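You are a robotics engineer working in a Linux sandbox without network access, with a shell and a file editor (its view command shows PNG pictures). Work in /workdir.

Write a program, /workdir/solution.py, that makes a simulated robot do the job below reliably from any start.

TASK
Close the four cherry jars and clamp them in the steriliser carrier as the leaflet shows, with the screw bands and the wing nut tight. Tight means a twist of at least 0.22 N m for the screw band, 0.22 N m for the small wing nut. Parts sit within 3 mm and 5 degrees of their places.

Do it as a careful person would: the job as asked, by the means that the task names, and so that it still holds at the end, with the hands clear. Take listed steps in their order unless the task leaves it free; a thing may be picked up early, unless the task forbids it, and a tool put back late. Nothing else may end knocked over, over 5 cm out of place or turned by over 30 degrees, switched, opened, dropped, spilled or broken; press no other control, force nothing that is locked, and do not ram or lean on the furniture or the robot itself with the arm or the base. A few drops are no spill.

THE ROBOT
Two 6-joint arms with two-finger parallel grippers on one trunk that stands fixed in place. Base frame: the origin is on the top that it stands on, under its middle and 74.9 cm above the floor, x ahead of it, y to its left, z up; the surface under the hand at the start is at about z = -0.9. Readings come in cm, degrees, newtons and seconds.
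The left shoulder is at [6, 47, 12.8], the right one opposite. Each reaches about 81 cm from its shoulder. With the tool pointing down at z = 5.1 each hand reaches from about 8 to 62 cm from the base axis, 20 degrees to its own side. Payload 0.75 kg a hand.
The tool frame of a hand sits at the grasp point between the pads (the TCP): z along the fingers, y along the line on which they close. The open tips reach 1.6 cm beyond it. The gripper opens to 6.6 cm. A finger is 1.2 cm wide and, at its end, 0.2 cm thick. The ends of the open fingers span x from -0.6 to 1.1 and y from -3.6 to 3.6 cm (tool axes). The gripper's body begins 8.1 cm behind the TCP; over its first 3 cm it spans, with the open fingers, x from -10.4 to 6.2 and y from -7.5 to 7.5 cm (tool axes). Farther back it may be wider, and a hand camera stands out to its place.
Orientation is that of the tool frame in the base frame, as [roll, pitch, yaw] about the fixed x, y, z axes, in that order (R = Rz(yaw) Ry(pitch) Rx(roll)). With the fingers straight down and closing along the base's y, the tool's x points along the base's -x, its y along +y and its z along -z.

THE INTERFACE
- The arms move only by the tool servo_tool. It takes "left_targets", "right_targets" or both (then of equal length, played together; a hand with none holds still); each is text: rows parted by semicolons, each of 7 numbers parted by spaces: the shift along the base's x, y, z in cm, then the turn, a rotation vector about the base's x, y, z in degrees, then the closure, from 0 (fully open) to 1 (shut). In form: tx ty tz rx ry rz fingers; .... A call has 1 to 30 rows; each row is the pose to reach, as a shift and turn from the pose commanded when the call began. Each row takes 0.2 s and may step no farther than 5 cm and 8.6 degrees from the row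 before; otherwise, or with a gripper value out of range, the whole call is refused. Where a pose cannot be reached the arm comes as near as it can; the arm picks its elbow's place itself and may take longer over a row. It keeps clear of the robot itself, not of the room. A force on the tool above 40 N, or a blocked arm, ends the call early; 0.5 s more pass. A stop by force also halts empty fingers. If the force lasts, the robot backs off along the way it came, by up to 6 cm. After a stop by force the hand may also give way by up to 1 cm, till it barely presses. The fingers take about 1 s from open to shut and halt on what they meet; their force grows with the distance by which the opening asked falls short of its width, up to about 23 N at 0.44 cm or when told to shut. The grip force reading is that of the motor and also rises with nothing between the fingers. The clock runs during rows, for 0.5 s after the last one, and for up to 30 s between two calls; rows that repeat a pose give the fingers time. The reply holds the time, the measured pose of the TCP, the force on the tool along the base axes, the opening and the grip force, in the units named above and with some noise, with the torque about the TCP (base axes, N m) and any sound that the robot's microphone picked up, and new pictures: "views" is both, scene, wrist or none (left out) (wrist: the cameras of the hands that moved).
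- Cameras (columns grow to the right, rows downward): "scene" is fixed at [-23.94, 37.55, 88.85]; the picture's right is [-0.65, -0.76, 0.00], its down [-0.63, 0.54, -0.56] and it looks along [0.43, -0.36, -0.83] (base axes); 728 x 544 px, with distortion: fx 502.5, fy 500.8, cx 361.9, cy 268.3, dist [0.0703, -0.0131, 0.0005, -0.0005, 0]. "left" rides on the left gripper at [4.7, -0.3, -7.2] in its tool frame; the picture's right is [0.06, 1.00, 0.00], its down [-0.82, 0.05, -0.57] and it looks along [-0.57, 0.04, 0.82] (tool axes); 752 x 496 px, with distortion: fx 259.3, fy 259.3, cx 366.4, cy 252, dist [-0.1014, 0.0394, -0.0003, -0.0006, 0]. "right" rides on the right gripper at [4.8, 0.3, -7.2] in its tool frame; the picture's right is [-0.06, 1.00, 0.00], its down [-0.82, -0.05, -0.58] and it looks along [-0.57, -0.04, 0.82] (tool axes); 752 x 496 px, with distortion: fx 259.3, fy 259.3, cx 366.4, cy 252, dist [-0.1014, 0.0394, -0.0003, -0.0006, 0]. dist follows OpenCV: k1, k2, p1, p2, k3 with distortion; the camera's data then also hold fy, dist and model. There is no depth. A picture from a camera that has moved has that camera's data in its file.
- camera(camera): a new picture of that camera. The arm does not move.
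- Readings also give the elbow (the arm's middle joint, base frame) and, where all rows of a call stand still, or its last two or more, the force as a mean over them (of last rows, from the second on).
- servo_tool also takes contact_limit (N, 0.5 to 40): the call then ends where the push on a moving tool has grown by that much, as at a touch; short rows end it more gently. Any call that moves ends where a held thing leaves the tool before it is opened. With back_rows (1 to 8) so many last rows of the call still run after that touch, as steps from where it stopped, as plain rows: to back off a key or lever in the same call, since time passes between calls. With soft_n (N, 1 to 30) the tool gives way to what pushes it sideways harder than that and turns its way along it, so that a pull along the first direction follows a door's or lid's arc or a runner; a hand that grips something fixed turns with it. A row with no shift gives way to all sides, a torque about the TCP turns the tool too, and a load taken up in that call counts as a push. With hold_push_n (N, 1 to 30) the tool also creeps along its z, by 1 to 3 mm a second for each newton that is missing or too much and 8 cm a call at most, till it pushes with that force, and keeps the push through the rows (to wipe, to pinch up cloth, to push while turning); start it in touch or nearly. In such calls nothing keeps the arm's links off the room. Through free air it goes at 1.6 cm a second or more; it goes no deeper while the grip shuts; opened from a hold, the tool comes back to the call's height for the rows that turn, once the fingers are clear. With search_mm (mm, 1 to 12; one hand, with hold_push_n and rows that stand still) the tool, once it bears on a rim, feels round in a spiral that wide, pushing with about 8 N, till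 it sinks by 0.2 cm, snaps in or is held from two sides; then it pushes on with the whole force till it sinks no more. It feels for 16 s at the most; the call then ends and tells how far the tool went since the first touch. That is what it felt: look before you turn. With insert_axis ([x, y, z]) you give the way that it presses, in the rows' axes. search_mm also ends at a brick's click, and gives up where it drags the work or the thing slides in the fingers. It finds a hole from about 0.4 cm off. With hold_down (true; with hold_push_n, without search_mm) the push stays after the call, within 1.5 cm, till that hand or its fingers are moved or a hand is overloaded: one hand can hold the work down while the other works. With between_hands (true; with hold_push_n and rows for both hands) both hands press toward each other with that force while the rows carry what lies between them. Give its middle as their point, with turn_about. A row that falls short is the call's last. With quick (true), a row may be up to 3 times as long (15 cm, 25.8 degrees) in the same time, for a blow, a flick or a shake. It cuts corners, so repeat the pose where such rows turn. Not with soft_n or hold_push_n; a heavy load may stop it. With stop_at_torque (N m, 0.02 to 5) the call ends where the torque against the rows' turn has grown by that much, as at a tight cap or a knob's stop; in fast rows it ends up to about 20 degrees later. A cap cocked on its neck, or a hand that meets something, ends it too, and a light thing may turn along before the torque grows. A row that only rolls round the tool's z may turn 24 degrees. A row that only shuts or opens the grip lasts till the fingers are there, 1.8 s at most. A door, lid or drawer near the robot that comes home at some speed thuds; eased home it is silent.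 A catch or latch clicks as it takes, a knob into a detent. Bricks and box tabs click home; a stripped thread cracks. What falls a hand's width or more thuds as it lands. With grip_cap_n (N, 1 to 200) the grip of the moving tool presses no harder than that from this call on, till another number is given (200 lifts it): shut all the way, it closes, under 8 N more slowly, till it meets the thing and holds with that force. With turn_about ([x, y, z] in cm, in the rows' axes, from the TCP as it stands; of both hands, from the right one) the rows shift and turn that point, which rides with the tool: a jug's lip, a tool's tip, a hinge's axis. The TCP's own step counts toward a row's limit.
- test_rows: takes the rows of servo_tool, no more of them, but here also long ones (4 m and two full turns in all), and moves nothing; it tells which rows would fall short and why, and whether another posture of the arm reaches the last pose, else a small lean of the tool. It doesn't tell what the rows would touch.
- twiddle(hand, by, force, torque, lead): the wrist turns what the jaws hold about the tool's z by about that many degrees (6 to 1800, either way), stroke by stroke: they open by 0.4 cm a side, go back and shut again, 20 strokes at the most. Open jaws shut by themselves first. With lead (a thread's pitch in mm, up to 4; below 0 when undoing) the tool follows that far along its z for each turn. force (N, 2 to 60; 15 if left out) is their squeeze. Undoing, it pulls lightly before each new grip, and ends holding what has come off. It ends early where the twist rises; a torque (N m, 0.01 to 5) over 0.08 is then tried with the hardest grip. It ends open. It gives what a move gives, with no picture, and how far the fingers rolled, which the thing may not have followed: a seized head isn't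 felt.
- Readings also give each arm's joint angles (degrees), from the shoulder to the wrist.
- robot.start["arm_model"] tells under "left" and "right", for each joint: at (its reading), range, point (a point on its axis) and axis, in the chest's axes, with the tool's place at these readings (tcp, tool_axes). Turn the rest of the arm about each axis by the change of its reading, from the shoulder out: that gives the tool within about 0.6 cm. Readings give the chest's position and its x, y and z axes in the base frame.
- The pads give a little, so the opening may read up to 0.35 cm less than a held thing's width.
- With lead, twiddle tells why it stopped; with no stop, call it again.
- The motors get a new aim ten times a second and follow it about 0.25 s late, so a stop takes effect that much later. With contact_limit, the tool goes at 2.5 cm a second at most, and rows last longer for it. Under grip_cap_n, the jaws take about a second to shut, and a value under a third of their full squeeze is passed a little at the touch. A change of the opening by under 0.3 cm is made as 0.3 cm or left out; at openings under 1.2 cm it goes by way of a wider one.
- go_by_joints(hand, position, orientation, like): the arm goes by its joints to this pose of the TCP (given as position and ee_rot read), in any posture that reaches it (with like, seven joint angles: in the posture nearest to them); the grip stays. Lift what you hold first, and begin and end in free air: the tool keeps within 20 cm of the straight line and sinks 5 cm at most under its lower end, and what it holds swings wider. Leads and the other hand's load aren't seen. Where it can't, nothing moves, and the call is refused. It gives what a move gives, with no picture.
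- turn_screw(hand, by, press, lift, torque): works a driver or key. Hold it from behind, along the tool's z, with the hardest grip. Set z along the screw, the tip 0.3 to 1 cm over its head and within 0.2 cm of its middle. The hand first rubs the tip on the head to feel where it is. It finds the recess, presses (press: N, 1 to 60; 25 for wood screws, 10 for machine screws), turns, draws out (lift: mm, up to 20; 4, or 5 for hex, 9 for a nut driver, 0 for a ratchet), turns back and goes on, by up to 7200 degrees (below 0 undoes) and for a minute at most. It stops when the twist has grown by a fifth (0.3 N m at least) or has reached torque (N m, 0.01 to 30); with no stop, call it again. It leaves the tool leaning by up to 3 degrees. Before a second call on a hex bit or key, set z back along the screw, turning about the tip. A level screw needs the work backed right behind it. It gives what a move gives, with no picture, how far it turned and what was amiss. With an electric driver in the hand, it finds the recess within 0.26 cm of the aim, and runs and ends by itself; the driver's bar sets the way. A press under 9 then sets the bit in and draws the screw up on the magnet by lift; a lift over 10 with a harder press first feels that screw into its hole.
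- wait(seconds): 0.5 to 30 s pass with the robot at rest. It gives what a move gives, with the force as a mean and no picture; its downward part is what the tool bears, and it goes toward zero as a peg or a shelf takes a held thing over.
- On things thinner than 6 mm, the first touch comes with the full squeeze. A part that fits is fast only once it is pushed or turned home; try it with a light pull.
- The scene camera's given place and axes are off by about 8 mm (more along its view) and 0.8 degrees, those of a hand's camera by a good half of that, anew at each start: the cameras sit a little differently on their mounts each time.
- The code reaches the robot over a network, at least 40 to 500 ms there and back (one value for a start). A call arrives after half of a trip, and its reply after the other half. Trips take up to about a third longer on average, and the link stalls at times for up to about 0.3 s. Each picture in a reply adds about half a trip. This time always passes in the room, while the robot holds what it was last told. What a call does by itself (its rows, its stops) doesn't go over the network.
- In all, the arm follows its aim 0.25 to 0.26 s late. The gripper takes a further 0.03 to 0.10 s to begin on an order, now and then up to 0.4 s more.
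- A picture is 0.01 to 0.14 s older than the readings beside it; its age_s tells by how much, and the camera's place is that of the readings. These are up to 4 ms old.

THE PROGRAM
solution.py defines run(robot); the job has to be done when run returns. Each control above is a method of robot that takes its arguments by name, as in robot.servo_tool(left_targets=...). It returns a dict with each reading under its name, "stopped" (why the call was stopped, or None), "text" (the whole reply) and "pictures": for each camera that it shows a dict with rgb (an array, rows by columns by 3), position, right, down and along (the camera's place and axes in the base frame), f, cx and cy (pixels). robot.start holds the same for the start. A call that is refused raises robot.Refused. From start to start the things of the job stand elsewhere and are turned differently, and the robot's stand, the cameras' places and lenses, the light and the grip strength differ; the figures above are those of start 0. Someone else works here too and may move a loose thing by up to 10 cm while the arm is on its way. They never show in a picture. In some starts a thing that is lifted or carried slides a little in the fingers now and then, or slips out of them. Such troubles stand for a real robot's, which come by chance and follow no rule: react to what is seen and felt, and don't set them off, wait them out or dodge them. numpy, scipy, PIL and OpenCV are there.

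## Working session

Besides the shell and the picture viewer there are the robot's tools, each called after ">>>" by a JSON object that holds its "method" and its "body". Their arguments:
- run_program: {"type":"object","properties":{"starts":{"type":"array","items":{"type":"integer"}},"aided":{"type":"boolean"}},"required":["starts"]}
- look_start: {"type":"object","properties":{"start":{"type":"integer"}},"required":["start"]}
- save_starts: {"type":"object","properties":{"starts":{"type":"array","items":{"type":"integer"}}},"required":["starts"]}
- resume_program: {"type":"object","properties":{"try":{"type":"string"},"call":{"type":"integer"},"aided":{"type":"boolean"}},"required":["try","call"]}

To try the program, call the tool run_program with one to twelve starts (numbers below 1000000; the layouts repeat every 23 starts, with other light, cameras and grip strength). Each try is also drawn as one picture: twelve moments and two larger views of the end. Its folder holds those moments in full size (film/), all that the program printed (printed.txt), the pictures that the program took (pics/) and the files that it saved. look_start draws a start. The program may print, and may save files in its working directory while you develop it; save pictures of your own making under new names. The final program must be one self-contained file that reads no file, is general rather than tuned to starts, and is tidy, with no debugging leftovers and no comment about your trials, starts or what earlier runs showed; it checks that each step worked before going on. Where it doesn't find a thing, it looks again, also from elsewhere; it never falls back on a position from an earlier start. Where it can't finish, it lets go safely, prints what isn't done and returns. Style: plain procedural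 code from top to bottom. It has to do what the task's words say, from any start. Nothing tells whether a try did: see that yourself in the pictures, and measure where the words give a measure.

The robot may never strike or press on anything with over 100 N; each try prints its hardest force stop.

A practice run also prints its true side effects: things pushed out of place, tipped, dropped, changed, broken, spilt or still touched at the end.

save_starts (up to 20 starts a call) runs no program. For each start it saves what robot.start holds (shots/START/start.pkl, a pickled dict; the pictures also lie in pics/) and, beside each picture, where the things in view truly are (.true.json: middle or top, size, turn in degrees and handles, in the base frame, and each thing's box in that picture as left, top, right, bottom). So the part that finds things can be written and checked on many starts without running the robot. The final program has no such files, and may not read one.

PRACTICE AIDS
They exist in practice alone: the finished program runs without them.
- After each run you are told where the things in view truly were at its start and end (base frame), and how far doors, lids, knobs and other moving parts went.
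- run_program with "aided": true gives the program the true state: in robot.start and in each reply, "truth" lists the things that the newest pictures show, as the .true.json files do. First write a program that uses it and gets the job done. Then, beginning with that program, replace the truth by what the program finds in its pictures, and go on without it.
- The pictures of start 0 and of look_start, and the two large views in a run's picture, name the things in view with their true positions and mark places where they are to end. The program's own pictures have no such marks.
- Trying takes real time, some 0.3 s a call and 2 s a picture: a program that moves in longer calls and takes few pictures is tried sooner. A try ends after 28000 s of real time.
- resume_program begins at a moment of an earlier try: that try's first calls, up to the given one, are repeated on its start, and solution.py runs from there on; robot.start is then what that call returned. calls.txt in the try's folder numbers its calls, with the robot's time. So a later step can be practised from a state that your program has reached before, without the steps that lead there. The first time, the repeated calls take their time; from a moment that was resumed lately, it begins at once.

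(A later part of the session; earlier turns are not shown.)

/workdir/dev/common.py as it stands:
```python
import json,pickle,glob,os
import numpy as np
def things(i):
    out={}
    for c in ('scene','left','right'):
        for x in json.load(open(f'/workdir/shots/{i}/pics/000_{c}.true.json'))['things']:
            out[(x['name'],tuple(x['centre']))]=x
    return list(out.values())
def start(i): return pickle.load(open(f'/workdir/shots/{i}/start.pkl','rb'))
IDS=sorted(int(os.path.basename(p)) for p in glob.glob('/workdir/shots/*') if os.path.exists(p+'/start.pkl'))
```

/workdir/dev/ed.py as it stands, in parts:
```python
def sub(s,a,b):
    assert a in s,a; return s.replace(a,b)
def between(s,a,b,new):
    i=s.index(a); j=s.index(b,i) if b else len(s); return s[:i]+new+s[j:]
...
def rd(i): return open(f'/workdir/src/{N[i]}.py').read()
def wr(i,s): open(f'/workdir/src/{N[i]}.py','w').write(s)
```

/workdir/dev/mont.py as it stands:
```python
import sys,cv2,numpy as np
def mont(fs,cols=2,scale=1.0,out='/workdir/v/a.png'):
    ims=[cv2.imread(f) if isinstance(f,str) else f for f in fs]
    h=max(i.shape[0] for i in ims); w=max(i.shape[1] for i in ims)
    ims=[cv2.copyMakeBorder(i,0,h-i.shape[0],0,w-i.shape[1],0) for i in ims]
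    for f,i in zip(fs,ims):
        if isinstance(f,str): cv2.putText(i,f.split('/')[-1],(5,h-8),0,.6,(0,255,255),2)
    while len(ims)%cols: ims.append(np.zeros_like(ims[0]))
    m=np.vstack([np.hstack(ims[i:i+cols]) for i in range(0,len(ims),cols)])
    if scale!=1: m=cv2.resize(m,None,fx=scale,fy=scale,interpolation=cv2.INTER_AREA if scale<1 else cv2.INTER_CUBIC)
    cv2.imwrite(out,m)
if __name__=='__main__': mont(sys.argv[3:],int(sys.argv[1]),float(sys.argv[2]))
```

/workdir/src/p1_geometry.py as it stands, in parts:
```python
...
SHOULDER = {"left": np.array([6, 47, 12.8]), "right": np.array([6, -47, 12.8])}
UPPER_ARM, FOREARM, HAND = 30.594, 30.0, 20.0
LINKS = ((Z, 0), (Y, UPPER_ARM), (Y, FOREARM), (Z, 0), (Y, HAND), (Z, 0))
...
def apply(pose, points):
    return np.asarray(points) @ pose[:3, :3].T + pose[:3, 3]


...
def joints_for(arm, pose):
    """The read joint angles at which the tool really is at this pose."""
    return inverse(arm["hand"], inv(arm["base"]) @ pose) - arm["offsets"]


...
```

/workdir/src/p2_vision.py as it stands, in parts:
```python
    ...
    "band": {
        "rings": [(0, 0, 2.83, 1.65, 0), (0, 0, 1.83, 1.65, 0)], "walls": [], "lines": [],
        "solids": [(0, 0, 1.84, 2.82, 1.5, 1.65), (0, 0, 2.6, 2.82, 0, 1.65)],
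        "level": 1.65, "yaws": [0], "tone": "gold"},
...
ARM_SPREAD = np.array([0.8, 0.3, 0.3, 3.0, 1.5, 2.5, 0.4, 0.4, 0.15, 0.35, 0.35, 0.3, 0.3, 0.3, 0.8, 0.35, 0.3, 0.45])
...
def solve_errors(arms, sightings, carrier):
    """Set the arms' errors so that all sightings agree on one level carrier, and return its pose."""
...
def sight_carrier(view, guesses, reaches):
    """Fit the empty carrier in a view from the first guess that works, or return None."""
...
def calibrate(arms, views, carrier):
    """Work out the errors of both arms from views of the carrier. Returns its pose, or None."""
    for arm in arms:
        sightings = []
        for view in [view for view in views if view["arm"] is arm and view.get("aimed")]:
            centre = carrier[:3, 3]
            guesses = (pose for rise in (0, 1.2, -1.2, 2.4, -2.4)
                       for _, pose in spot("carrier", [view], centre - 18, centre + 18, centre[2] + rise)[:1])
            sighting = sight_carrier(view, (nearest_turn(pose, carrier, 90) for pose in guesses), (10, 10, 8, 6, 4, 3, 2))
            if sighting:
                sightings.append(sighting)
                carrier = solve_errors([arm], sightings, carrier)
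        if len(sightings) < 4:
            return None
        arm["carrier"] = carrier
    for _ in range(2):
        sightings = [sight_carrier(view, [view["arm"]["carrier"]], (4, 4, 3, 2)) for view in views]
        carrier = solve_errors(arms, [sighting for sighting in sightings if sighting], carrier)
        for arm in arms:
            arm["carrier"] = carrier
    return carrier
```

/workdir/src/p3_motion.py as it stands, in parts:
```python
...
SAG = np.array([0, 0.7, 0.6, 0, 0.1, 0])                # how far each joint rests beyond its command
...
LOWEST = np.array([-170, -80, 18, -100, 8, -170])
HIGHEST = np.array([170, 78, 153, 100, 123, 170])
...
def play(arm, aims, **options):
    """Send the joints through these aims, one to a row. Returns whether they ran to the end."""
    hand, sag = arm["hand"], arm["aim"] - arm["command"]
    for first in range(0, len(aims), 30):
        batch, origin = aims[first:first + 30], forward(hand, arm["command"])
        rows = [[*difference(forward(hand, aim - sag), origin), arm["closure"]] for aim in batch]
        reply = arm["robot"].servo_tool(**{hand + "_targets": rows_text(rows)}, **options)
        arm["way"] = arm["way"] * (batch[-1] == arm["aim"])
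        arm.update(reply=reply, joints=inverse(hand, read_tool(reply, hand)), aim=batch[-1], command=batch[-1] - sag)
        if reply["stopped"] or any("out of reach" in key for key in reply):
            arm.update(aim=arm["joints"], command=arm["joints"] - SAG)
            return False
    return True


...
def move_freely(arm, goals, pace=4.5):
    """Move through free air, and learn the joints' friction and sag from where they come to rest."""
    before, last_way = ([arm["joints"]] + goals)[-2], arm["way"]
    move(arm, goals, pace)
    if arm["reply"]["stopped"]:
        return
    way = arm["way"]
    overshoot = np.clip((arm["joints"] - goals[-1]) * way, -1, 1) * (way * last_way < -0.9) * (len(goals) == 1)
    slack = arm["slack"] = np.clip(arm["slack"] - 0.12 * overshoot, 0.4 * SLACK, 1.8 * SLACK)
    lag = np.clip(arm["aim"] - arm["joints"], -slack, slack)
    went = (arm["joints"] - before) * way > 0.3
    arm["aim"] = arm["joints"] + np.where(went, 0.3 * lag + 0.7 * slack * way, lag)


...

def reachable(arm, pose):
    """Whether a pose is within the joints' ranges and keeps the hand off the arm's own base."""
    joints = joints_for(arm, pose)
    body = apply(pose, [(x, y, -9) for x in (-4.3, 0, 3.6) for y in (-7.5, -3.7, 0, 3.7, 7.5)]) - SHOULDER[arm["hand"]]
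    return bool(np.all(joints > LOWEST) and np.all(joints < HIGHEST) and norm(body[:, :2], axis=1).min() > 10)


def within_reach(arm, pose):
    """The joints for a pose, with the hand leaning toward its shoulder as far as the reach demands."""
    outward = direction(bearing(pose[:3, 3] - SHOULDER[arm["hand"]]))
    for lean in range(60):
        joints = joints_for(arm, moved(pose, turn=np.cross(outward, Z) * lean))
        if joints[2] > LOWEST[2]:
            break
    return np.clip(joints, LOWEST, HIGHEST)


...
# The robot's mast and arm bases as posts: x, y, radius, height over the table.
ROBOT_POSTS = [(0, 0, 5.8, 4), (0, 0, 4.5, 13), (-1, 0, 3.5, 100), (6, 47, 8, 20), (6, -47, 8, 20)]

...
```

```bash
cd /workdir && ls dev && cat dev/build.sh && cat dev/harness*.py 2>/dev/null | head -150; cat dev/ed.py dev/off.py dev/sm.py
```

```text
a.txt
arms_true.pkl
b.txt
ba.py
ba2.py
ba_004_start0.pkl
ba_012_start0.pkl
ba_012_start1.pkl
ba_012_start2.pkl
ba_012_start3.pkl
ba_012_start4.pkl
ba_012_start6.pkl
ba_012_start7.pkl
ba_012_start8.pkl
build.sh
common.py
e1.py
e2.py
e3.py
e4.py
e5.py
e6.py
e7.py
e8.py
ed.py
harness.py
js.py
km.py
km2.py
lib0.py
lib1.py
lib2.py
lib3.py
mont.py
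off.py
sm.py
smoke.py
t1.py
t10.py
t11.py
t12.py
t13.py
t14.py
t15.py
t16.py
t17.py
t18.py
t19.py
t2.py
t3.py
t4.py
t5.py
t6.py
t7.py
t8.py
t9.py
tr.sh
tt.py
vis0.py
x1.py
x2.py
x3.py
x4.py
x5.py
#!/bin/bash
# build.sh [clean | RESUME-tuple] [extra python]
cd /workdir
if [ "$1" = clean ]; then cat src/p[1-4]*.py > solution.py
else (cat src/p[1-4]*.py dev/harness.py; echo "RESUME = ${1:-None}"; echo "$2") > solution.py; fi
python3 -m py_compile solution.py && python3 -c "exec(open('solution.py').read())"


# ================= development harness =================
import pickle, sys, time, traceback, copy
np.set_printoptions(precision=2, suppress=True, linewidth=220, legacy='1.25')
DEV = dict(n=0, fits=[], truth={}, out=None, cell=None, clock=0, views={})
def say(*a): print(DEV['n'], 't%.0f' % DEV['clock'], *a, file=DEV['out'], flush=True)
def stack(): return '>'.join([f.name for f in traceback.extract_stack() if f.name in OWN and f.name not in ('run','fit_all','play','move','move_freely','fit','install','head_for','relax')][-3:])
def strip(arm): return {k: v for k, v in arm.items() if k not in ('robot', 'reply')}
class Tap:
    def __init__(s, r): s.r = r; s.start = r.start; s.Refused = r.Refused
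    def test_rows(s, **k): DEV['n'] += 1; return s.r.test_rows(**k)
    def servo_tool(s, **k):
        r = s.r.servo_tool(**k); DEV['n'] += 1; DEV['clock'] = r['clock']; h = 'left' if 'left_targets' in k else 'right'; c = DEV['cell']
        arm = [a for a in c['arms'] if a['hand'] == h][0]; q = inverse(h, read_tool(r, h)); T = true_tool(arm, q)
        C = DEV.setdefault('C', {}).setdefault(h, read_tool(s.start, h)); row = np.array(k[h + '_targets'].split(';')[-1].split(), float); C = DEV['C'][h] = moved(C, row[:3], row[3:6])
        DEV.setdefault('log', []).append((DEV['n'], h, stack(), q, inverse(h, C), np.r_[r[h + '_wrist_force'], r[h + '_wrist_torque']], row))
        ex = {a: b for a, b in r.items() if not any(x in a for x in ('position','ee_rot','wrist_','grip_width','finger_force','joint','elbow','chest','clock','text','pictures','truth','stopped','mean force','arm_model'))}
        say('  .', h[0], stack(), k[h + '_targets'].count(';') + 1, T[:3, 3] - Z * c['table'], 'tl', np.degrees(T[:2, 2]).round(1), 'q5 %.1f' % q[5], 'F', r[h + '_wrist_force'], 'Tz', r[h + '_wrist_torque'][2], 'w', r[h + '_grip_width'], r[h + '_finger_force'], r['stopped'] or '', ex or '')
        if r['stopped'] and 'torque' not in r['stopped'] or ex: say('!!', stack(), r['stopped'], ex)
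        if r['pictures']: DEV['truth'] = r.get('truth', []); DEV['rgb'] = r['pictures'][h]['rgb']
        return r
OWN = {k for k, v in list(globals().items()) if getattr(v, '__code__', None) and v.__globals__ is globals()} - {'say', 'stack'}
def tap(name, after):
    f = globals()[name]
    def g(*a, **k):
        t = time.process_time(); r = f(*a, **k); DEV['dt'] = time.process_time() - t; after(r, *a, **k); return r
    globals()[name] = g
def after_view(v, arm, reply):
    v['n'] = DEV['n']; v['truth'] = DEV['truth']
    DEV['views'][v['n']] = dict({k: x for k, x in v.items() if k not in ('image', 'arm')}, hand=arm['hand'], png=cv2.imencode('.png', DEV['rgb'])[1])
def after_fit(r, view, parts, spread, others=(), **k):
    if 'sight_carrier' in stack(): return
    kind = parts[0]['kind']; t = [t for t in view['truth'] if kind in t['name']]; s = ''
    if t:
        t = min(t, key=lambda t: norm(t['centre'] - r[0][:3, 3])); s = 'TRUE %s %s yaw %s tilt %s' % (t['centre'][:2], t['foot_top_z'][0], t['yaw'], t['tilt'])
    say(' fit', stack(), kind, r[0][:3, 3], 'yaw %.0f' % bearing(r[0][:, 0]), 'd', difference(r[0], parts[0]['pose']), 'share %.2f' % r[1], s)
    DEV['fits'].append(dict(n=view['n'], parts=copy.deepcopy(parts), spread=spread, others=copy.deepcopy(list(others)), k=k, pose=r[0], share=r[1], where=stack()))
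def snapshot(cell):
    DEV.setdefault('cells', {})[DEV['n']] = copy.deepcopy(dict(cell, arms=[strip(a) for a in cell['arms']]))
def after_route(r, cell, kind, seats):
    snapshot(cell); rt = r[2]
    say('ROUTE', kind, r[0]['pose'][:2, 3], 'merit %.2f' % rt['merit'], 'cpu %.1f' % DEV['dt'], *([rt['arm']['hand'], 'to', rt['to'][:2, 3], 'lean %.0f' % np.degrees(np.arccos(-rt['grip'][2, 2].clip(-1, 1)))] + [rt['arm']['slack']] if 'arm' in rt else []))
tap('play', lambda *a, **k: snapshot(DEV['cell'])); tap('move_freely', lambda *a, **k: snapshot(DEV['cell']))
tap('make_view', after_view); tap('fit', after_fit); tap('choose_route', after_route)
tap('list_parts', lambda r, cell, views: say('PARTS cpu %.1f' % DEV['dt'], [(p['kind'], *p['pose'][:2, 3].round(1).tolist()) for p in cell['loose']]))
tap('calibrate', lambda r, arms, *a: say('CAL cpu %.1f' % DEV['dt'], None if r is None else r[:3, 3], *[a['errors'].round(1) for a in arms]))
for nm in ('pick', 'insert', 'lower', 'tighten', 'dab', 'run_down'): tap(nm, lambda r, *a, nm=nm, **k: say(nm.upper(), "%.2f" % r if isinstance(r, float) else r))
tap('inspect', lambda r, cell, arm, kind, seat, *a: say('INSPECT', kind, None if r is None else (r[:3, 3], difference(r, seat))))
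tap('settle', lambda r, *a, **k: r or say('!! settle failed', stack()))
real_run, real_bearings, real_fit_all = run, get_bearings, fit_all
def get_bearings(cell):
    DEV['cell'] = cell
    if not RESUME: return real_bearings(cell)
    cs = pickle.load(open('/workdir/runs/%s/dev.pkl' % RESUME[0], 'rb'))['cells']; old = cs[max(n for n in cs if n <= RESUME[1])]; DEV['n'] = RESUME[1]
    for a, b in zip(cell['arms'], old.pop('arms')): a.update({k: v for k, v in b.items() if RESUME[1] in cs or k not in ('aim', 'joints', 'closure', 'command')})
    cell.update(old)
def run(robot):
    DEV['out'] = open('trace.txt', 'w'); t = Tap(robot)
    if RESUME: t.start = dict(robot.start, pictures=pickle.load(open('/workdir/shots/0/start.pkl', 'rb'))['pictures'])
    try: real_run(t)
    except BaseException: say(traceback.format_exc()); print(traceback.format_exc()[-600:])
    finally:
        snapshot(DEV['cell']); pickle.dump({k: DEV[k] for k in ('fits', 'views', 'cells', 'log')}, open('dev.pkl', 'wb'))
def sub(s,a,b):
    assert a in s,a; return s.replace(a,b)
def between(s,a,b,new):
    i=s.index(a); j=s.index(b,i) if b else len(s); return s[:i]+new+s[j:]
N={1:'p1_geometry',2:'p2_vision',3:'p3_motion',4:'p4_task'}
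def rd(i): return open(f'/workdir/src/{N[i]}.py').read()
def wr(i,s): open(f'/workdir/src/{N[i]}.py','w').write(s)
import pickle,sys,time
from mont import mont
for f in ('p1_geometry','p2_vision'): exec(open(f'/workdir/src/{f}.py').read())
np.set_printoptions(precision=2,suppress=True,linewidth=220,legacy='1.25')
KIND={'small cherry jar':'jar','glass stopper':'stopper','hold-down cross':'cross','screw band':'band','small wing nut':'nut','steriliser carrier':'carrier','leaflet':'leaflet'}
def loadrun(st,run='012'):
    L=pickle.load(open(f'/workdir/runs/{run}_start{st}/log.pkl','rb')); B=pickle.load(open(f'/workdir/dev/ba_012_start{st}.pkl','rb'))
    parts=[dict(kind=KIND[t['name']],pose=frame([*t['centre'][:2],B['z0']],Z*t['yaw'])) for t in B['th']]
    return L,parts,B['z0']
def overlay(view,parts,others=(),z=3,pad=15,size=None,col=(0,255,0)):
    _,uv,_=visible_edges(view,parts,others); im=view['image'][...,::-1].astype(np.uint8)
    if not len(uv): return np.zeros((10,10,3),np.uint8)
    lo,hi=uv.min(0)-pad,uv.max(0)+pad
    if size: z=size/(hi-lo).max(); c=(lo+hi)/2; lo=c-size/z/2; hi=c+size/z/2
    im=cv2.warpAffine(im,np.array([[z,0,-lo[0]*z],[0,z,-lo[1]*z]]),tuple(((hi-lo)*z).round().astype(int)),flags=cv2.INTER_CUBIC)
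    for u in uv: cv2.circle(im,tuple(((u-lo)*z*16).astype(int)),14,col,-1,cv2.LINE_AA,4)
    return im
def geofit(kind,make,g,obs,keys,reaches=(5,4,3,3,2,2),sd=(.1,.1,.1,.2,.2,1)):
    """obs: list of (view,pose,others); returns refined g and poses"""
    poses=[o[1] for o in obs]; n=len(keys); g0=dict(g)
    for reach in reaches:
        H=np.zeros((n+6*len(obs),)*2); b=np.zeros(len(H)); R=[]
        for i,(v,P0,others) in enumerate(obs):
            P=poses[i]; cam=camera_of(v); eye=apply(inv(P),cam[:3,3]); SHAPES[kind].update(make(g))
            E,_=edges_of(kind,eye); W=apply(P,E); pts,uv,nn=visible_edges(v,[dict(kind=kind,pose=P)],others)
            s=slice(n+6*i,n+6*i+6); pr=np.diag(np.array(sd,float)**-2); H[s,s]+=pr; b[s]-=pr@difference(P,P0)
            if len(pts)<5: continue
            idx=[np.argmin(norm(W-p,axis=1)) for p in pts]; off,w=seek_edges(v,uv,nn,reach); w=w/(1+(off/(reach/3))**2)
            r=((project(v,cam,pts[:,None]+0.01*np.eye(3))-uv[:,None])*nn[:,None]).sum(2)/0.01
            Jm=np.zeros((len(pts),len(H))); Jm[:,s]=np.c_[r,np.radians(np.cross(pts-P[:3,3],r))]
            for j,k in enumerate(keys):
                for e in (1e-5,-1e-5):
                    SHAPES[kind].update(make({**g,k:g[k]+e})); E2,_=edges_of(kind,eye)
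                    if len(E2)==len(E): Jm[:,j]=((apply(P,E2)-W)[idx]*r).sum(1)/e; break
            H+=Jm.T*w@Jm; b+=Jm.T*w@off; R.append(off[w>0])
        H[:n,:n]+=np.eye(n)*10; b[:n]-=10*np.array([g[k]-g0[k] for k in keys]); x=np.linalg.solve(H,b)
        for j,k in enumerate(keys): g[k]+=x[j]
        poses=[moved(P,d[:3],d[3:]) for P,d in zip(poses,x[n:].reshape(-1,6))]
    SHAPES[kind].update(make(g)); print(kind,{k:round(float(v),3) for k,v in g.items()},'res',np.median(abs(np.concatenate(R))).round(2))
    return poses
def loaddev(name):
    D=pickle.load(open(f'/workdir/runs/{name}/dev.pkl','rb')); cell=D['cells'][max(D['cells'])]; A={a['hand']:a for a in cell['arms']}
    class Vs(dict):
        def __missing__(s,n):
            v=D['views'][n]; return dict(v,arm=A[v['hand']],image=cv2.GaussianBlur(cv2.imdecode(v['png'],1).astype(np.float32),(0,0),0.6))
    D['V']=Vs(); D['cell']=cell; return D
"""compact event string per run: sm.py RUNPREFIX..."""
import sys,re,glob,os
for pre in sys.argv[1:]:
  for d in sorted(glob.glob(f'/workdir/runs/{pre}'+('' if 'start' in pre else '_*')),key=lambda d:int(d.split('start')[1])):
    out=[]; grip={}
    for l in open(d+'/trace.txt'):
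        w=l.split(); n=w[0] if w else ''
        m=re.search(r'\. (.) pick>rise .* w \S+ (\S+)',l)
        if m: grip[m[1]]=round(float(m[2]))
        if ' ROUTE ' in l: out.append('|'+w[3][0].upper()+(re.search(r'(left|right)',l)[1][0]+w[w.index('lean')+1] if 'lean' in w else 'RELAY'))
        elif 'PICK False' in l: out.append('nopick@'+n)
        elif 'INSERT False' in l: out.append('noinsert@'+n)
        elif 'DAB False' in l: out.append('d')
        elif 'TIGHTEN' in l: out.append(w[3][2:] if w[3][0]=='0' and len(w[3])>2 else w[3])
        elif 'LOWER' in l and float(w[3])>=.3: out.append('low'+w[3])
        elif 'INSPECT' in l and 'None' in l: out.append('unseen@'+n)
        elif 'PARTS' in l and out: out.append('survey')
        elif 'Traceback' in l: out.append('CRASH')
        elif '!!' in l: out.append(('SLIP' if 'left the tool' in l else 'reach' if 'out of reach' in l else 'settle' if 'settle failed' in l else 'FORCE' if 'force' in l else l.split('!!')[1].strip()[-40:])+'@'+n)
    print(os.path.basename(d),*grip.values(),' '.join(out).replace(' |','|'))
```

View /workdir/start0/pics/000_scene.png

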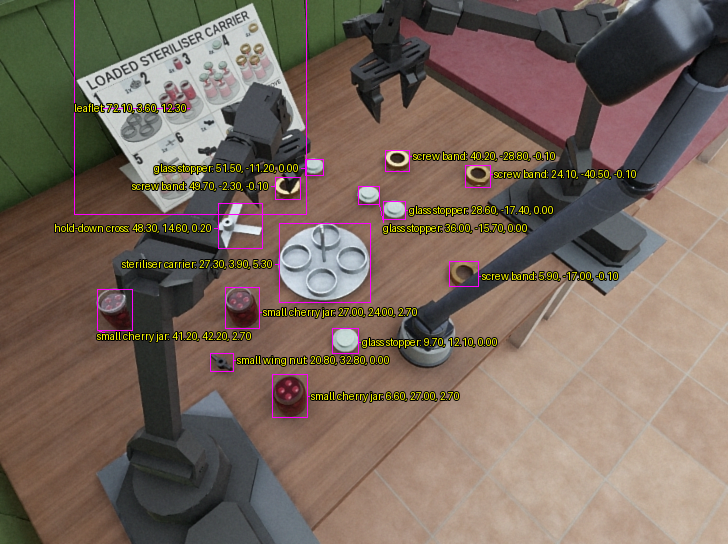

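```bash
cd /workdir && python3 dev/sm.py 027; ls runs | tail -20; ls runs/027_start1; cat dev/t12.py; cat dev/t14.py; cat dev/t17.py; df -h /workdir | tail -1
```

```text
027_start0 23 23 |Jl0 nopick@56 survey|Jl0 low0.37|Jl0|Jl0|Jl0|Sr0 d|Sr0|Sl0|Sr8|Br0 35|Br0 34|Br8 31 35|Br16 37 36 33 35 36 33 23 29 27 34 28 35 37 35 36 35 26 35 36 34 35 36 38 28
027_start1 26 24 |Jl0|Jl0|Jl0 nopick@109 survey|Jl0|Jl0 low0.37 d d d low1.12 noinsert@213 settle@224 low0.69 survey|Jl0|Sr0 d low0.31 d d d low0.35 low0.36 low0.36 low0.33 low0.37 d d noinsert@393 survey|Sr0 d|Sr0 SLIP@471 noinsert@472 survey|Sr0 d|Sl8 d d d d d d low0.38 d d d d d noinsert@645 survey|Sl0|Sr8 d d low0.41 d d d d d d d d d noinsert@829 survey|Sr16 d d d d d d d d d d d d noinsert@979 survey|Sr8|Br0 33 35|Br0 34|Bl16 35|Br16 35 32 38 36 34 30 36 34 37 33 35 34 27 38 28 37 39 34 37 34 37 36 34 26 35 29 36 27 35
027_start2 31 31 |Jl0|Jl0|Jl8|Jl16 nopick@125 survey|Jl16|Sr0|Sr8|Sr16 nopick@221 survey|Sr16|Sl24 d|Br0 30 38|Br0 31 35|Br16 29 29 34|Br24 d d d d d d d 35|Cl0|Nl0 42
027_start3 29 28 |Jl0|Jl0|Jl0|Jr8|Sr0|Sr0|Sr8|Sr16 d d d|Br0 29 20 30 30|Br0 32 30 35|Br8 38|Br16 32 35|Cl0|Nl0 d 43
027_start4 25 24 |Jl0|Jl0|Jl8|Jl16|Sr0|Sl8|Sl16|Sr16|Br0 37|Bl16 30 35|Br16 26 35|Bl16 31 35|Cl0|Nl0 41
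027_start7 33 33 |Jl0|Jl0|Jl0|Jl8|Sr0|Sl0|Sr16|Sr24 d d d d d d d d d d d d noinsert@327 survey|Sr24 d d d d d d low0.40 d d d d d noinsert@485 survey|Sr24 d d d d d d d d d d|Br0 36|Br8 34|Br16 35|Bl24 37|Cl0|Nl0 41
027_start8 32 32 |Jl0|Jl0|Jl0|Jr16 nopick@167 survey|Jl16|Sr0|Sr0|Sr0|Sr8|Br0 39|Br0 36|Br0 35|Br8 29 37|Cl0|Nl0 44
027_start9 34 33 |Jl0|Jl0|Jl0|Jl0 d|Sr0|Sl0|Sr8|Sl32 d d d d d d d d d d d d noinsert@362 survey|Sl32 d d d d d d d d d d d d noinsert@517 survey|Sl32 d d d d d d d d d d d d noinsert@670 survey|Sl32 d|Br0 15 34|Br8 35|Bl24 reach@1010 reach@1012 reach@1013 reach@1014 reach@1015 reach@1016 reach@1017 reach@1018 reach@1019 reach@1020 reach@1021 reach@1022 reach@1023 reach@1024 reach@1025 reach@1026 reach@1027 reach@1028 reach@1029 settle@1029 nopick@1031 survey|Bl24 reach@1059 reach@1061 reach@1062 reach@1063 reach@1064 reach@1065 reach@1066 reach@1067 reach@1068 reach@1069 settle@1069 nopick@1071 survey|Bl24 reach@1099 reach@1102 reach@1103 reach@1104 reach@1105 reach@1106 reach@1107 reach@1108 reach@1109 reach@1110 settle@1110 nopick@1112 survey|Bl24 reach@1140 reach@1144 reach@1145 reach@1146 reach@1147 reach@1148 reach@1149 reach@1150 reach@1151 reach@1152 settle@1152 nopick@1154 survey|Bl24 reach@1182 reach@1186 reach@1187 reach@1188 reach@1189 reach@1190 reach@1191 reach@1192 reach@1193 reach@1194 settle@1194 nopick@1196 survey|Bl24 reach@1224 reach@1228 reach@1229 reach@1230 reach@1231 reach@1232 reach@1233 reach@1234 reach@1235 reach@1236 settle@1236 nopick@1238 survey
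027_start10 30 30 |Jl0|Jl0|Jl8|Jl16|Sr0|Sr0|Sr16 d d d d d d d d|Sr24|Br0 35|Br0 32 35|Br16 38|Br16 32 35|Cl0 low1.61|Nl0 42
027_start11 32 33 |Jl0|Jl0|Jl0 d|Jl0|Sr0 d d|Sr0|Sl0|Sr8|Br0 35|Br0 34|Bl8 36|Br8 34 36 35 34 33 30 35 35 35 35 37 35 35 37 27 36 38 33 36 38 35 31 37 36 26
027_start12 28 28 |Jl0|Jl0|Jl0 low0.55 low0.61 low0.62 low0.81 low0.62 low0.79 low0.62 low0.54 low0.62 low0.64 low0.62 low0.63 noinsert@201 survey|Jl0|Jl0|Sr0|Sl8|Sr8 d d d d d d low0.43 d d low0.38 low0.37 d noinsert@454 survey|Sr8|Sl16|Bl0 23 34|Br0 34|Br8 29 27 35|Bl32 low0.45 noinsert@963 survey|Bl24 31 27 36|Cl0|Nl0 43
027_start13 33 33 |Jl0|Jl0|Jl0|Jr24|Sr0|Sr0|Sr0 d|Sr16 d d d d d d d d d d d d noinsert@347 survey|Sr16 d|Br0 35|Br0 32 34|Br0 36|Br16 36|Cl0|Nl0 44
021_start0
022_start0
022_start1
022_start6
023_start6
024_start6
025_start6
026_start6
027_start0
027_start1
027_start10
027_start11
027_start12
027_start13
027_start2
027_start3
027_start4
027_start7
027_start8
027_start9
calls.txt
dev.pkl
film
film.png
pics
printed.txt
solution.py
trace.txt
from off import *
from common import things, IDS, start
for f in ('p3_motion','p4_task'): exec(open(f'/workdir/src/{f}.py').read())
class R: pass
for st in map(int,sys.argv[1:]):
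    th=things(st); r=R(); r.start=start(st); z0=th[0]['foot_top_z'][0]
    P=[dict(kind=KIND[t['name']],pose=frame([*t['centre'][:2],z0],Z*t['yaw'])) for t in th]
    for p in P:
        if p['kind']=='leaflet': p['pose']=p['pose']@frame(rotation=Z*90)@frame(-9.65*X)
    C=[p for p in P if p['kind']=='carrier']
    if not C: continue
    cell=dict(arms=[new_arm(r,h) for h in SIDE],table=z0,loose=[p for p in P if p['kind']!='carrier'],placed=[],carrier=C[0]['pose']); out=''; t=time.time()
    for kind in SEATS:
        out+=' | '
        while (seats:=empty_seats(cell,kind)) and any(p['kind']==kind for p in cell['loose']):
            part,i,rt=choose_route(cell,kind,seats)
            if rt['merit']==-np.inf:
                rt=plan_relay(cell,part,cell['carrier']@seats[i]); out+='RELAY%s>%s '%(part['pose'][:2,3],rt and rt['to'][:2,3])
            if rt: out+='%s%.0f(%.1f) '%(rt['arm']['hand'][0],np.degrees(np.arccos(-rt['grip'][2,2].clip(-1,1))),rt['merit'])
            if kind=='band':
                a,p,g=plan_strokes(cell,kind,cell['carrier']@seats[i]); out+='' if a else 'NOSTROKE '
            cell['loose']=[p for p in cell['loose'] if p is not part]; cell['placed'].append(dict(kind=kind,seat=seats[i]))
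    print(st,out,'%.0fs'%(time.time()-t),flush=True)
from off import *
D=loaddev(sys.argv[1]); ims=[]
for n in map(int,sys.argv[3:]):
    im=D['V'][n]['image'][...,::-1].astype(np.uint8).copy(); cv2.putText(im,str(n),(5,25),0,.8,(0,255,255),2)
    for f in D['fits']:
        if f['n']==n:
            M=f['pose']@inv(f['parts'][0]['pose'])
            for u in visible_edges(D['V'][n],[dict(p,pose=M@p['pose']) for p in f['parts']],f['others'])[1]: cv2.circle(im,tuple((u*16).astype(int)),12,(0,255,0) if len(f['parts'])>1 else (255,0,255),-1,cv2.LINE_AA,4)
    ims.append(im[:,126:626])
mont(ims,min(len(ims),int(sys.argv[2])),1)
import pickle,glob,sys
for f in sorted(glob.glob('/workdir/src/p[1-4]*.py')): exec(open(f).read())
np.set_printoptions(precision=2,suppress=True,linewidth=200)
R={}
for d in sorted(glob.glob('/workdir/runs/%s_*'%sys.argv[1])):
    D=pickle.load(open(d+'/dev.pkl','rb')); F=D['fits']; L={l[0]:l for l in D['log']}
    for i,f in enumerate(F[:-1]):
        if 'insert>in_hand' in f['where'] and 'travel' in L[f['n']-1][2] and 'assembly' in F[i+1]['where']:
            n=f['n']; k=f['parts'][0]['kind']; car=F[i+1]['pose']; tr=D['views'][n]['truth']
            t=min([t for t in tr if k in t['name']],key=lambda t:norm(t['centre']-f['pose'][:3,3])); c=[t for t in tr if 'carrier' in t['name']][0]
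            h={'jar':3.6,'stopper':.95,'band':.82,'cross':1.1,'nut':.9}[k]
            e=apply(f['pose'],Z*h)-car[:3,3]-(np.array(t['centre'])-[*c['centre'][:2],c['foot_top_z'][0]]); tl=np.degrees(np.arccos(f['pose'][2,2])); dd=difference(f['pose'],f['parts'][0]['pose'])
            if norm(e)>.33 or abs(tl-t['tilt'])>2.5 or norm(dd[:3])>.4: print(d[-7:],n,k,'err',e,'tilt %.1f'%tl,t['tilt'],'share %.2f'%f['share'],'d',dd[:3])
            else: R.setdefault(k,[]).append([*e,f['share']])
for k,r in R.items(): print(k,len(r),np.mean(r,0),np.std(r,0),np.min(r,0)[3])
/dev/vda        252G  5.3G   76G   7% /
```

```bash
cd /workdir && grep -l "left the tool" runs/*/trace.txt; W=260 dev/tr.sh 027_start1 465 473; grep -h "left the tool" runs/*/trace.txt | cut -c1-400; cat dev/mont.py; cat dev/tr.sh
```

```text
runs/015_start2/trace.txt
runs/027_start1/trace.txt
465 t855 fit pick>close_in stopper [ 9.97 -21.44 -0.7 ] yaw 75 d [-0.02 -0.02 0.02 -0. -0. 0. ] share 1.00 TRUE [10.0, -21.4] -0.5 yaw 178.0 tilt 0
466 t857 . r pick>close_in>settle 4 [ 9.94 -21.2 2.3 ] tl [-0.1 0.1] q5 5.2 F [0.9, -0.2, 1.7] Tz 0.09 w 6.58 0.0 
467 t858 fit pick>close_in stopper [ 9.96 -21.46 -0.68] yaw 75 d [-0.01 -0.02 0.02 0. -0. -0. ] share 1.00 TRUE [10.0, -21.4] -0.5 yaw 178.0 tilt 0
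468 t859 . r pick>close_in>shut 1 [ 9.92 -21.25 2.22] tl [-0. -0.1] q5 5.5 F [0.9, 1.3, 1.5] Tz -0.02 w 4.76 24.8 
469 t861 . r pick>close_in>shut 2 [ 9.92 -21.25 2.22] tl [-0. -0.1] q5 5.5 F [1.3, 2.1, 0.7] Tz -0.02 w 4.76 24.9 
470 t862 . r pick>rise 3 [ 9.9 -21.09 4.4 ] tl [-0.1 0.2] q5 5.4 F [-1.0, -0.5, -3.4] Tz -0.04 w 4.76 25.1 
470 t862 PICK True
471 t865 . r travel 12 [15.9 -9.28 19.9 ] tl [-0.3 -0.7] q5 -8.4 F [0.7, 1.6, 1.4] Tz 0.0 w 0.0 19.4 stopped in row 6 (right hand): the held thing left the tool; the commanded pose is now the measured one {'heard': 'thud'}
471 t865 !! travel stopped in row 6 (right hand): the held thing left the tool; the commanded pose is now the measured one {'heard': 'thud'}
472 t866 fit insert>in_hand stopper [15.84 -9.53 17.01] yaw 82 d [-0.02 0.02 0.02 -0.01 -0. 0. ] share 0.16 TRUE [20.3, 1.6] 6.9 yaw -89.0 tilt 0
472 t866 INSERT False
473 t867 . r set_down>let_go 1 [15.9 -9.28 19.9 ] tl [-0.3 -0.7] q5 -8.4 F [0.8, 1.5, -0.3] Tz -0.01 w 0.0 19.6 
180 t292   . r travel 13 [31.87 -5.11 17.69] tl [-0.  -0.1] q5 4.7 F [1.6, 4.0, 3.1] Tz 0.03 w 0.0 23.9 stopped in row 10 (right hand): the held thing left the tool; the commanded pose is now the measured one {'heard': 'thud'}
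180 t292 !! travel stopped in row 10 (right hand): the held thing left the tool; the commanded pose is now the measured one {'heard': 'thud'}
471 t865   . r travel 12 [15.9  -9.28 19.9 ] tl [-0.3 -0.7] q5 -8.4 F [0.7, 1.6, 1.4] Tz 0.0 w 0.0 19.4 stopped in row 6 (right hand): the held thing left the tool; the commanded pose is now the measured one {'heard': 'thud'}
471 t865 !! travel stopped in row 6 (right hand): the held thing left the tool; the commanded pose is now the measured one {'heard': 'thud'}
import sys,cv2,numpy as np
def mont(fs,cols=2,scale=1.0,out='/workdir/v/a.png'):
    ims=[cv2.imread(f) if isinstance(f,str) else f for f in fs]
    h=max(i.shape[0] for i in ims); w=max(i.shape[1] for i in ims)
    ims=[cv2.copyMakeBorder(i,0,h-i.shape[0],0,w-i.shape[1],0) for i in ims]
    for f,i in zip(fs,ims):
        if isinstance(f,str): cv2.putText(i,f.split('/')[-1],(5,h-8),0,.6,(0,255,255),2)
    while len(ims)%cols: ims.append(np.zeros_like(ims[0]))
    m=np.vstack([np.hstack(ims[i:i+cols]) for i in range(0,len(ims),cols)])
    if scale!=1: m=cv2.resize(m,None,fx=scale,fy=scale,interpolation=cv2.INTER_AREA if scale<1 else cv2.INTER_CUBIC)
    cv2.imwrite(out,m)
if __name__=='__main__': mont(sys.argv[3:],int(sys.argv[1]),float(sys.argv[2]))
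#!/bin/bash
# tr.sh run from to : trace lines ; tr.sh run : summary
f=/workdir/runs/$1/trace.txt
if [ -z "$2" ]; then grep -E "ROUTE|PICK|INSERT|INSPECT|TIGHTEN|DAB False|RUN_DOWN True|!!|PARTS|Error|LOWER" $f | grep -v "PICK True\|INSERT True" | sed 's/array//g' | cut -c1-${W:-150}
else awk -v a=$2 -v b=$3 '$1>=a && $1<=b' $f | grep -v "look 1\|NOTHING" | sed 's/array//g; s/  */ /g' | cut -c1-${W:-190}; fi
```

```bash
cd /workdir && export OMP_NUM_THREADS=1 && python3 dev/t17.py 027; cat dev/t16.py; python3 dev/t16.py 027 | head -70; cat runs/027_start2/printed.txt; cat dev/smoke.py
```

```text
_start0 95 jar err [-0.02  0.01  0.39] tilt 0.9 1 share 0.70 d [ 0.02  0.01 -0.13]
_start1 170 jar err [ 0.02 -0.06  0.39] tilt 1.3 2 share 0.68 d [ 0.27  0.35 -0.29]
_start1 719 stopper err [-0.03  0.06  0.2 ] tilt 1.6 179 share 0.95 d [-0.02 -0.04  0.05]
_start1 874 stopper err [0.07 0.12 0.23] tilt 1.7 179 share 0.76 d [-0.07  0.1   0.13]
_start1 1027 stopper err [0.02 0.07 0.12] tilt 1.2 179 share 0.95 d [-0.03 -0.01 -0.17]
start12 106 jar err [0.07 0.   0.59] tilt 1.0 1 share 0.69 d [ 0.08  0.04 -0.1 ]
start12 955 band err [-0.15  0.25  0.17] tilt 0.3 1 share 0.79 d [-0.09  0.24  0.02]
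start13 781 band err [-0.13 -0.2   0.27] tilt 0.4 1 share 0.78 d [-0.12 -0.17  0.27]
_start3 224 stopper err [-0.08 -0.02  0.05] tilt 2.5 0 share 0.71 d [-0.03 -0.01  0.04]
jar 47 [ 0.   -0.02 -0.    0.78] [0.05 0.05 0.07 0.09] 0.5
stopper 55 [-0.01 -0.02 -0.03  0.89] [0.06 0.07 0.06 0.07] 0.6666666666666666
band 45 [-0.03 -0.04  0.12  0.72] [0.07 0.1  0.08 0.1 ] 0.5232558139534884
cross 8 [ 0.01 -0.    0.09  0.85] [0.06 0.07 0.05 0.05] 0.7398843930635838
nut 8 [ 0.01 -0.    0.12  0.86] [0.05 0.04 0.05 0.03] 0.8275862068965517
import pickle,glob,sys
for f in sorted(glob.glob('/workdir/src/p[1-4]*.py')): exec(open(f).read())
np.set_printoptions(precision=2,suppress=True,linewidth=200)
rows=[]
for d in glob.glob('/workdir/runs/%s_*'%sys.argv[1]):
    D=pickle.load(open(d+'/dev.pkl','rb')); F=D['fits']; L={l[0]:l for l in D['log']}
    for i,f in enumerate(F):
        if 'insert>in_hand' in f['where'] and f['parts'][0]['kind']=='stopper' and 'travel' in L[f['n']-1][2] and 'assembly' in F[i+1]['where']:
            n=f['n']; h=L[n][1]; arm=[a for a in D['cells'][n]['arms'] if a['hand']==h][0]
            grip=inv(f['pose'])@true_tool(arm,L[n][3]); car=F[i+1]['pose']; tips=apply(grip,[(x,y,1.6) for x in(-.25,.8) for y in (-2.4,2.4)])[:,2].min()
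            zs=[]; m=n+1
            while 'dab' in L[m][2] or 'lower' in L[m][2]: zs.append((inv(car)@true_tool(arm,L[m][3])@inv(grip))[2,3]-7.4); m+=1
            tr=D['views'][n]['truth']; t=max([t for t in tr if 'stopper' in t['name']],key=lambda t:t['centre'][2]); z0=[t for t in tr if 'carrier' in t['name']][0]['foot_top_z'][0]
            rows.append((int(d.split('start')[1]),np.degrees(np.arcsin(grip[2,0])),0.6-tips,min(zs),(inv(car)@f['pose'])[2,3]-(t['foot_top_z'][0]-z0),t['tilt']))
R=np.array(sorted(rows,key=lambda r:abs(r[1])))
for l in (0,8,16,24,32):
    r=R[abs(abs(R[:,1])-l)<4]; print('lean',r[:,1].mean().round(),len(r),'hang',r[:,2].mean().round(2),r[:,2].std().round(2),'gap',r[:,3].mean().round(2),r[:,3].std().round(2),'gap-hang-zerr',(r[:,3]-r[:,2]-r[:,4]).mean().round(2),(r[:,3]-r[:,2]-r[:,4]).std().round(2),'zerr',r[:,4].mean().round(2),r[:,4].std().round(2),'tilt',r[:,5].max())
lean 1.0 27 hang 0.13 0.09 gap 0.2 0.11 gap-hang-zerr 0.08 0.06 zerr -0.01 0.07 tilt 1.0
lean -7.0 13 hang 0.15 0.11 gap 0.21 0.14 gap-hang-zerr 0.01 0.04 zerr 0.04 0.1 tilt 179.0
lean -12.0 10 hang 0.23 0.08 gap 0.3 0.17 gap-hang-zerr 0.02 0.09 zerr 0.05 0.1 tilt 179.0
lean -13.0 5 hang 0.38 0.09 gap 0.41 0.1 gap-hang-zerr 0.05 0.06 zerr -0.01 0.05 tilt 1.0
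lean -32.0 4 hang 0.41 0.05 gap 0.41 0.04 gap-hang-zerr 0.01 0.04 zerr -0.01 0.04 tilt 2.0
Done: the jars are closed and clamped.
"""runs solution.py against an ideal arm with stubbed vision, to catch plain errors"""
import os,sys; os.chdir('/tmp'); sys.path.insert(0,'/workdir/dev')
from common import things,start
KIND={'small cherry jar':'jar','glass stopper':'stopper','hold-down cross':'cross','screw band':'band','small wing nut':'nut','steriliser carrier':'carrier','leaflet':'leaflet'}
src=open('/workdir/solution.py').read(); main,_,har=src.partition('# ================= development harness'); exec(main)
st=int(sys.argv[1]); th=things(st); z0=th[0]['foot_top_z'][0]; S={'kind':'jar'}; rng=np.random.default_rng(st); PF=float(sys.argv[2]) if len(sys.argv)>2 else 0
P=[(KIND[t['name']],frame([*t['centre'][:2],z0],Z*t['yaw'])) for t in th]; P=[(k,p@frame(rotation=Z*90)@frame(-9.65*X) if k=='leaflet' else p) for k,p in P]
def fit(view,parts,*a,**k): return parts[0]['pose'],float(rng.random()>PF),np.eye(6)
def spot(kind,*a,**k): return [(.9,p) for k,p in P if k==kind]
def calibrate(arms,views,carrier): return carrier
THREADS['band']['home']=7.5; THREADS['nut']['home']=12.1
THREADS['band']['push']=THREADS['nut']['push']=(0,0)
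_fa=fit_all
def fit_all(cell,kind): S['kind']=kind; _fa(cell,kind)
class R:
    Refused=ValueError
    def __init__(s): s.start=start(st); s.r=dict(s.start); s.T={h:read_tool(s.start,h) for h in SIDE}; s.n=0
    def test_rows(s,**k): return {}
    def servo_tool(s,**k):
        s.n+=1
        for h in SIDE:
            if h+'_targets' in k:
                rows=np.array([r.split() for r in k[h+'_targets'].split(';')],float); Ts=[s.T[h]]+[moved(s.T[h],r[:3],r[3:6]) for r in rows]
                for a,b in zip(Ts,Ts[1:]):
                    d=difference(a,b); assert norm(d[:3])<5 and norm(d[3:])<8.6,d
                s.T[h]=Ts[-1]; q=inverse(h,Ts[-1])+SAG; T=forward(h,np.clip(inverse(h,read_tool(s.r,h)),q-.6*SLACK,q+.6*SLACK)); c=rows[-1,6]
                s.r=dict(s.r,**{h+'_position':T[:3,3],h+'_ee_rot':Rotation.from_matrix(T[:3,:3]).as_euler('xyz',degrees=True),h+'_grip_width':max(6.6*(1-c),GRIPS[S['kind']]['widths'][0]),h+'_wrist_torque':[0,0,(.5 if rng.random()<.8 else 0)*c]},stopped=None,clock=s.r['clock']+.2*len(rows)+.6)
        return s.r
if har: exec('#'+har)
r=R(); run(r); print(r.n,'calls',r.r['clock'])
```

```bash
cd /workdir && cp -r src src_027 && cat > /tmp/e.py <<'EOF'
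exec(open('/workdir/dev/ed.py').read())
s=rd(2)
s=sub(s,'''        "rings": [(0, 0, 2.83, 1.65, 0), (0, 0, 1.83, 1.65, 0)], "walls": [], "lines": [],
        "solids": [(0, 0, 1.84, 2.82, 1.5, 1.65), (0, 0, 2.6, 2.82, 0, 1.65)],''',
'''        "rings": [(0, 0, 2.9, 1.65, 0), (0, 0, 1.88, 1.65, 0), (0, 0, 2.9, 0, 1)], "walls": [(2.9, 0.1, 1.5)], "lines": [],
        "solids": [(0, 0, 1.89, 2.89, 1.5, 1.65), (0, 0, 2.6, 2.89, 0, 1.65)],''')
s=sub(s,'''        sightings = [sight_carrier(view, [view["arm"]["carrier"]], (4, 4, 3, 2)) for view in views]
        carrier = solve_errors(arms, [sighting for sighting in sightings if sighting], carrier)
''','''        sightings = [sighting for view in views if (sighting := sight_carrier(view, [view["arm"]["carrier"]], (4, 4, 3, 2)))]
        if any(sum(view["arm"] is arm for view, *_ in sightings) < 4 or abs(arm["errors"] / ARM_SPREAD).max() > 6 for arm in arms):
            return None
        carrier = solve_errors(arms, sightings, carrier)
''')
wr(2,s)

s=rd(3)
s=sub(s,'''    """Send the joints through these aims, one to a row. Returns whether they ran to the end."""''','''    """Send the joints through these aims, one to a row, and note whether something halted them."""''')
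s=sub(s,'''        if reply["stopped"] or any("out of reach" in key for key in reply):
            arm.update(aim=arm["joints"], command=arm["joints"] - SAG)
            return False
    return True
''','''        arm["halted"] = bool(reply["stopped"]) or any("out of reach" in key for key in reply)
        if arm["halted"]:
            arm.update(aim=arm["joints"], command=arm["joints"] - SAG)
            return
''')
s=s.replace('arm["reply"]["stopped"]','arm["halted"]')
s=between(s,'def reachable','def within_reach','''def reachable(arm, pose):
    """Whether a pose is within the joints' ranges, with the hand off the arm's base and the arm off the mast."""
    joints, shoulder = joints_for(arm, pose), SHOULDER[arm["hand"]]
    body = apply(pose, [(x, y, -9) for x in (-4.3, 0, 3.6) for y in (-7.5, -3.7, 0, 3.7, 7.5)]) - shoulder
    links = np.linspace(shoulder, apply(pose, -HAND * Z)) - MAST
    return bool(np.all(joints > LOWEST) and np.all(joints < HIGHEST)
                and norm(body[:, :2], axis=1).min() > 10 and norm(links[:, :2], axis=1).min() > 5)


''')
s=sub(s,'(-1, 0, 3.5, 100)','(*MAST[:2], 3.5, 100)')
wr(3,s)
s=rd(1)
s=sub(s,'UPPER_ARM, FOREARM','MAST = np.array([-1, 0, 0])\nUPPER_ARM, FOREARM')
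wr(1,s)
EOF
python3 /tmp/e.py; grep -n MAST src/*.py; python3 - <<'EOF'
import pickle,glob,numpy as np
SP=np.array([0.8, 0.3, 0.3, 3.0, 1.5, 2.5, 0.4, 0.4, 0.15, 0.35, 0.35, 0.3, 0.3, 0.3, 0.8, 0.35, 0.3, 0.45])
import re
for d in sorted(glob.glob('/workdir/runs/027_*')):
    for l in open(d+'/trace.txt'):
        if ' CAL ' in l:
            g=re.findall(r'\[([^\]]*)\]',l); print(d[-7:],[np.abs(np.array(x.split(),float)/SP).max().round(1) for x in g[1:]], g[0])
EOF
```

```text
src/p1_geometry.py:15:MAST = np.array([-1, 0, 0])
src/p3_motion.py:142:    links = np.linspace(shoulder, apply(pose, -HAND * Z)) - MAST
src/p3_motion.py:160:ROBOT_POSTS = [(0, 0, 5.8, 4), (0, 0, 4.5, 13), (*MAST[:2], 3.5, 100), (6, 47, 8, 20), (6, -47, 8, 20)]
_start0 [np.float64(2.3), np.float64(2.0)] 26.94  4.12 -1.06
_start1 [np.float64(1.3), np.float64(1.9)] 24.13  6.2  -0.81
start10 [np.float64(2.0), np.float64(2.0)] 33.04  2.48 -0.63
start11 [np.float64(1.7), np.float64(1.4)] 27.97  2.79 -0.51
start12 [np.float64(1.2), np.float64(1.3)] 29.06  9.01 -0.68
start13 [np.float64(1.3), np.float64(1.8)] 29.39  1.56 -0.44
_start2 [np.float64(1.4), np.float64(1.7)] 30.88  5.12 -0.58
_start3 [np.float64(1.4), np.float64(1.3)] 30.3   2.26 -1.  
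_start4 [np.float64(1.5), np.float64(1.5)] 28.35  7.99 -0.59
_start7 [np.float64(2.1), np.float64(0.9)] 31.57  6.02 -0.99
_start8 [np.float64(0.0)] -0.  -0.   0.1  4.3 -0.1 -1.1 -0.  -0.  -0.   0.1  0.1  0.   0.3 -0.3 -0.2 -0.4  0.4  0.5
_start8 [np.float64(1.4), np.float64(1.7)] 26.7  -0.32 -0.33
_start9 [np.float64(1.4), np.float64(2.1)] 30.12  6.96 -0.56
```

```bash
cd /workdir && W=170 dev/tr.sh 027_start12 950 965; echo; grep -n "low\|LOWER" runs/027_start10/trace.txt | grep "LOWER 1.61"; grep -h "INSPECT cross" runs/027_*/trace.txt | sed 's/array//g' | cut -c1-150
```

```text
950 t1337 fit pick>close_in band [47.27 -4.47 -0.73] yaw -45 d [-0.01 0.04 0.01 -0.01 -0.01 -0.02] share 0.80 TRUE [46.8, -4.7] -0.5 yaw -47.0 tilt 0
951 t1338 . l pick>close_in>shut 1 [47. -4.33 2.18] tl [ 21.5 -21.7] q5 -10.4 F [-4.2, 5.4, 0.3] Tz 0.02 w 5.75 28.9 
952 t1339 . l pick>close_in>shut 2 [46.99 -4.32 2.18] tl [ 21.4 -21.6] q5 -10.3 F [-3.5, 4.3, 2.0] Tz -0.02 w 5.75 28.3 
953 t1340 . l pick>rise 4 [46.88 -4.26 3.64] tl [ 21. -21.4] q5 -9.3 F [-0.5, 0.6, -3.6] Tz 0.05 w 5.75 28.1 
953 t1340 PICK True
954 t1343 . l travel 12 [25.31 14.18 12.95] tl [ 12.5 -28.4] q5 17.1 F [0.8, -1.6, 2.2] Tz -0.02 w 5.75 28.0 
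955 t1344 fit insert>in_hand band [25.37 14.1 10.16] yaw -66 d [-0.09 0.24 0.02 0.93 0.61 0.26] share 0.79 TRUE [25.0, 13.7] 10.2 yaw -68.0 tilt 1
955 t1344 fit insert>find_assembly carrier [29.12 9.04 -0.69] yaw 84 d [ 0.01 -0.04 -0. -0.04 -0.07 0.37] share 0.68 TRUE [28.6, 8.9] -0.5 yaw -96.0 tilt 0
956 t1345 . l insert>dab>settle 2 [25.33 13.79 11.51] tl [ 13.2 -28.4] q5 15.4 F [1.2, -1.2, 1.6] Tz -0.1 w 5.75 28.3 
957 t1347 . l insert>dab 7 [25.3 13.67 10.26] tl [ 13.2 -28.8] q5 17.4 F [0.3, -0.6, 5.6] Tz 0.04 w 5.75 27.6 
957 t1347 DAB True
958 t1348 . l insert>lower 3 [25.46 13.36 10.24] tl [ 13.9 -29.7] q5 17.3 F [-0.8, 1.0, 10.8] Tz 0.02 w 5.75 27.5 
959 t1350 . l insert>lower 4 [25.37 13.57 10.13] tl [ 13.6 -29.3] q5 17.6 F [-1.0, 2.9, 14.0] Tz 0.02 w 5.75 27.7 
960 t1351 . l insert>lower 5 [25.52 13.3 10.15] tl [ 14.1 -30.1] q5 18.0 F [-1.4, 1.6, 9.8] Tz 0.03 w 5.75 28.1 
961 t1353 . l insert>lower 4 [25.5 13.41 10.14] tl [ 13.9 -30. ] q5 18.3 F [0.0, -1.4, 12.8] Tz 0.07 w 5.75 27.9 
961 t1353 LOWER 0.45
962 t1354 . l insert>rise 4 [25.42 13.38 12.01] tl [ 13.8 -30.5] q5 17.4 F [-0.4, 0.1, -4.5] Tz -0.01 w 5.75 27.7 
963 t1355 fit insert>in_hand band [25.39 13.23 9.04] yaw -65 d [-0.12 0.03 -0.18 1.15 0.18 -0.41] share 0.35 TRUE [25.0, 13.0] 8.9 yaw -68.0 tilt 10
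963 t1355 INSERT False
964 t1358 . l set_down>travel 12 [46.72 -4.36 3.13] tl [ 21.3 -20.9] q5 -11.4 F [1.2, -1.2, 1.1] Tz -0.04 w 5.75 28.2 
965 t1359 fit set_down>in_hand band [47.06 -4.61 0.5 ] yaw -44 d [ 0.13 -0.05 0.2 -1.37 -0.68 0.73] share 0.33 TRUE [46.4, -4.6] -0.1 yaw -47.0 tilt 14

1144:833 t1223 LOWER 1.61
847 t1243 INSPECT cross (([0.04, 0.02, 9.44]), ([ 0.04,  0.02,  0.14, -0.44,  0.21, -0.22]))
1172 t1629 INSPECT cross (([ 0.1 , -0.03,  9.38]), ([ 0.1 , -0.03,  0.08, -0.28,  0.17,  0.17]))
912 t1403 INSPECT cross (([0.02, 0.04, 9.46]), ([ 0.02,  0.04,  0.16,  0.13, -0.05, -0.08]))
916 t1309 INSPECT cross (([-0.08, -0.02,  9.33]), ([-0.08, -0.02,  0.03, -0.15, -0.07,  0.14]))
850 t1206 INSPECT cross (([ 0.  , -0.08,  9.41]), ([ 0.  , -0.08,  0.11, -0.46,  0.27,  0.02]))
746 t1269 INSPECT cross (([ 0.08, -0.01,  9.43]), ([ 0.08, -0.01,  0.13, -0.26, -0.38,  0.27]))
1128 t1596 INSPECT cross (([-0.02,  0.08,  9.45]), ([-0.02,  0.08,  0.15,  0.03, -0.33, -0.46]))
794 t1337 INSPECT cross (([ 0.04, -0.08,  9.36]), ([ 0.04, -0.08,  0.06, -0.23,  0.01, -0.19]))
```

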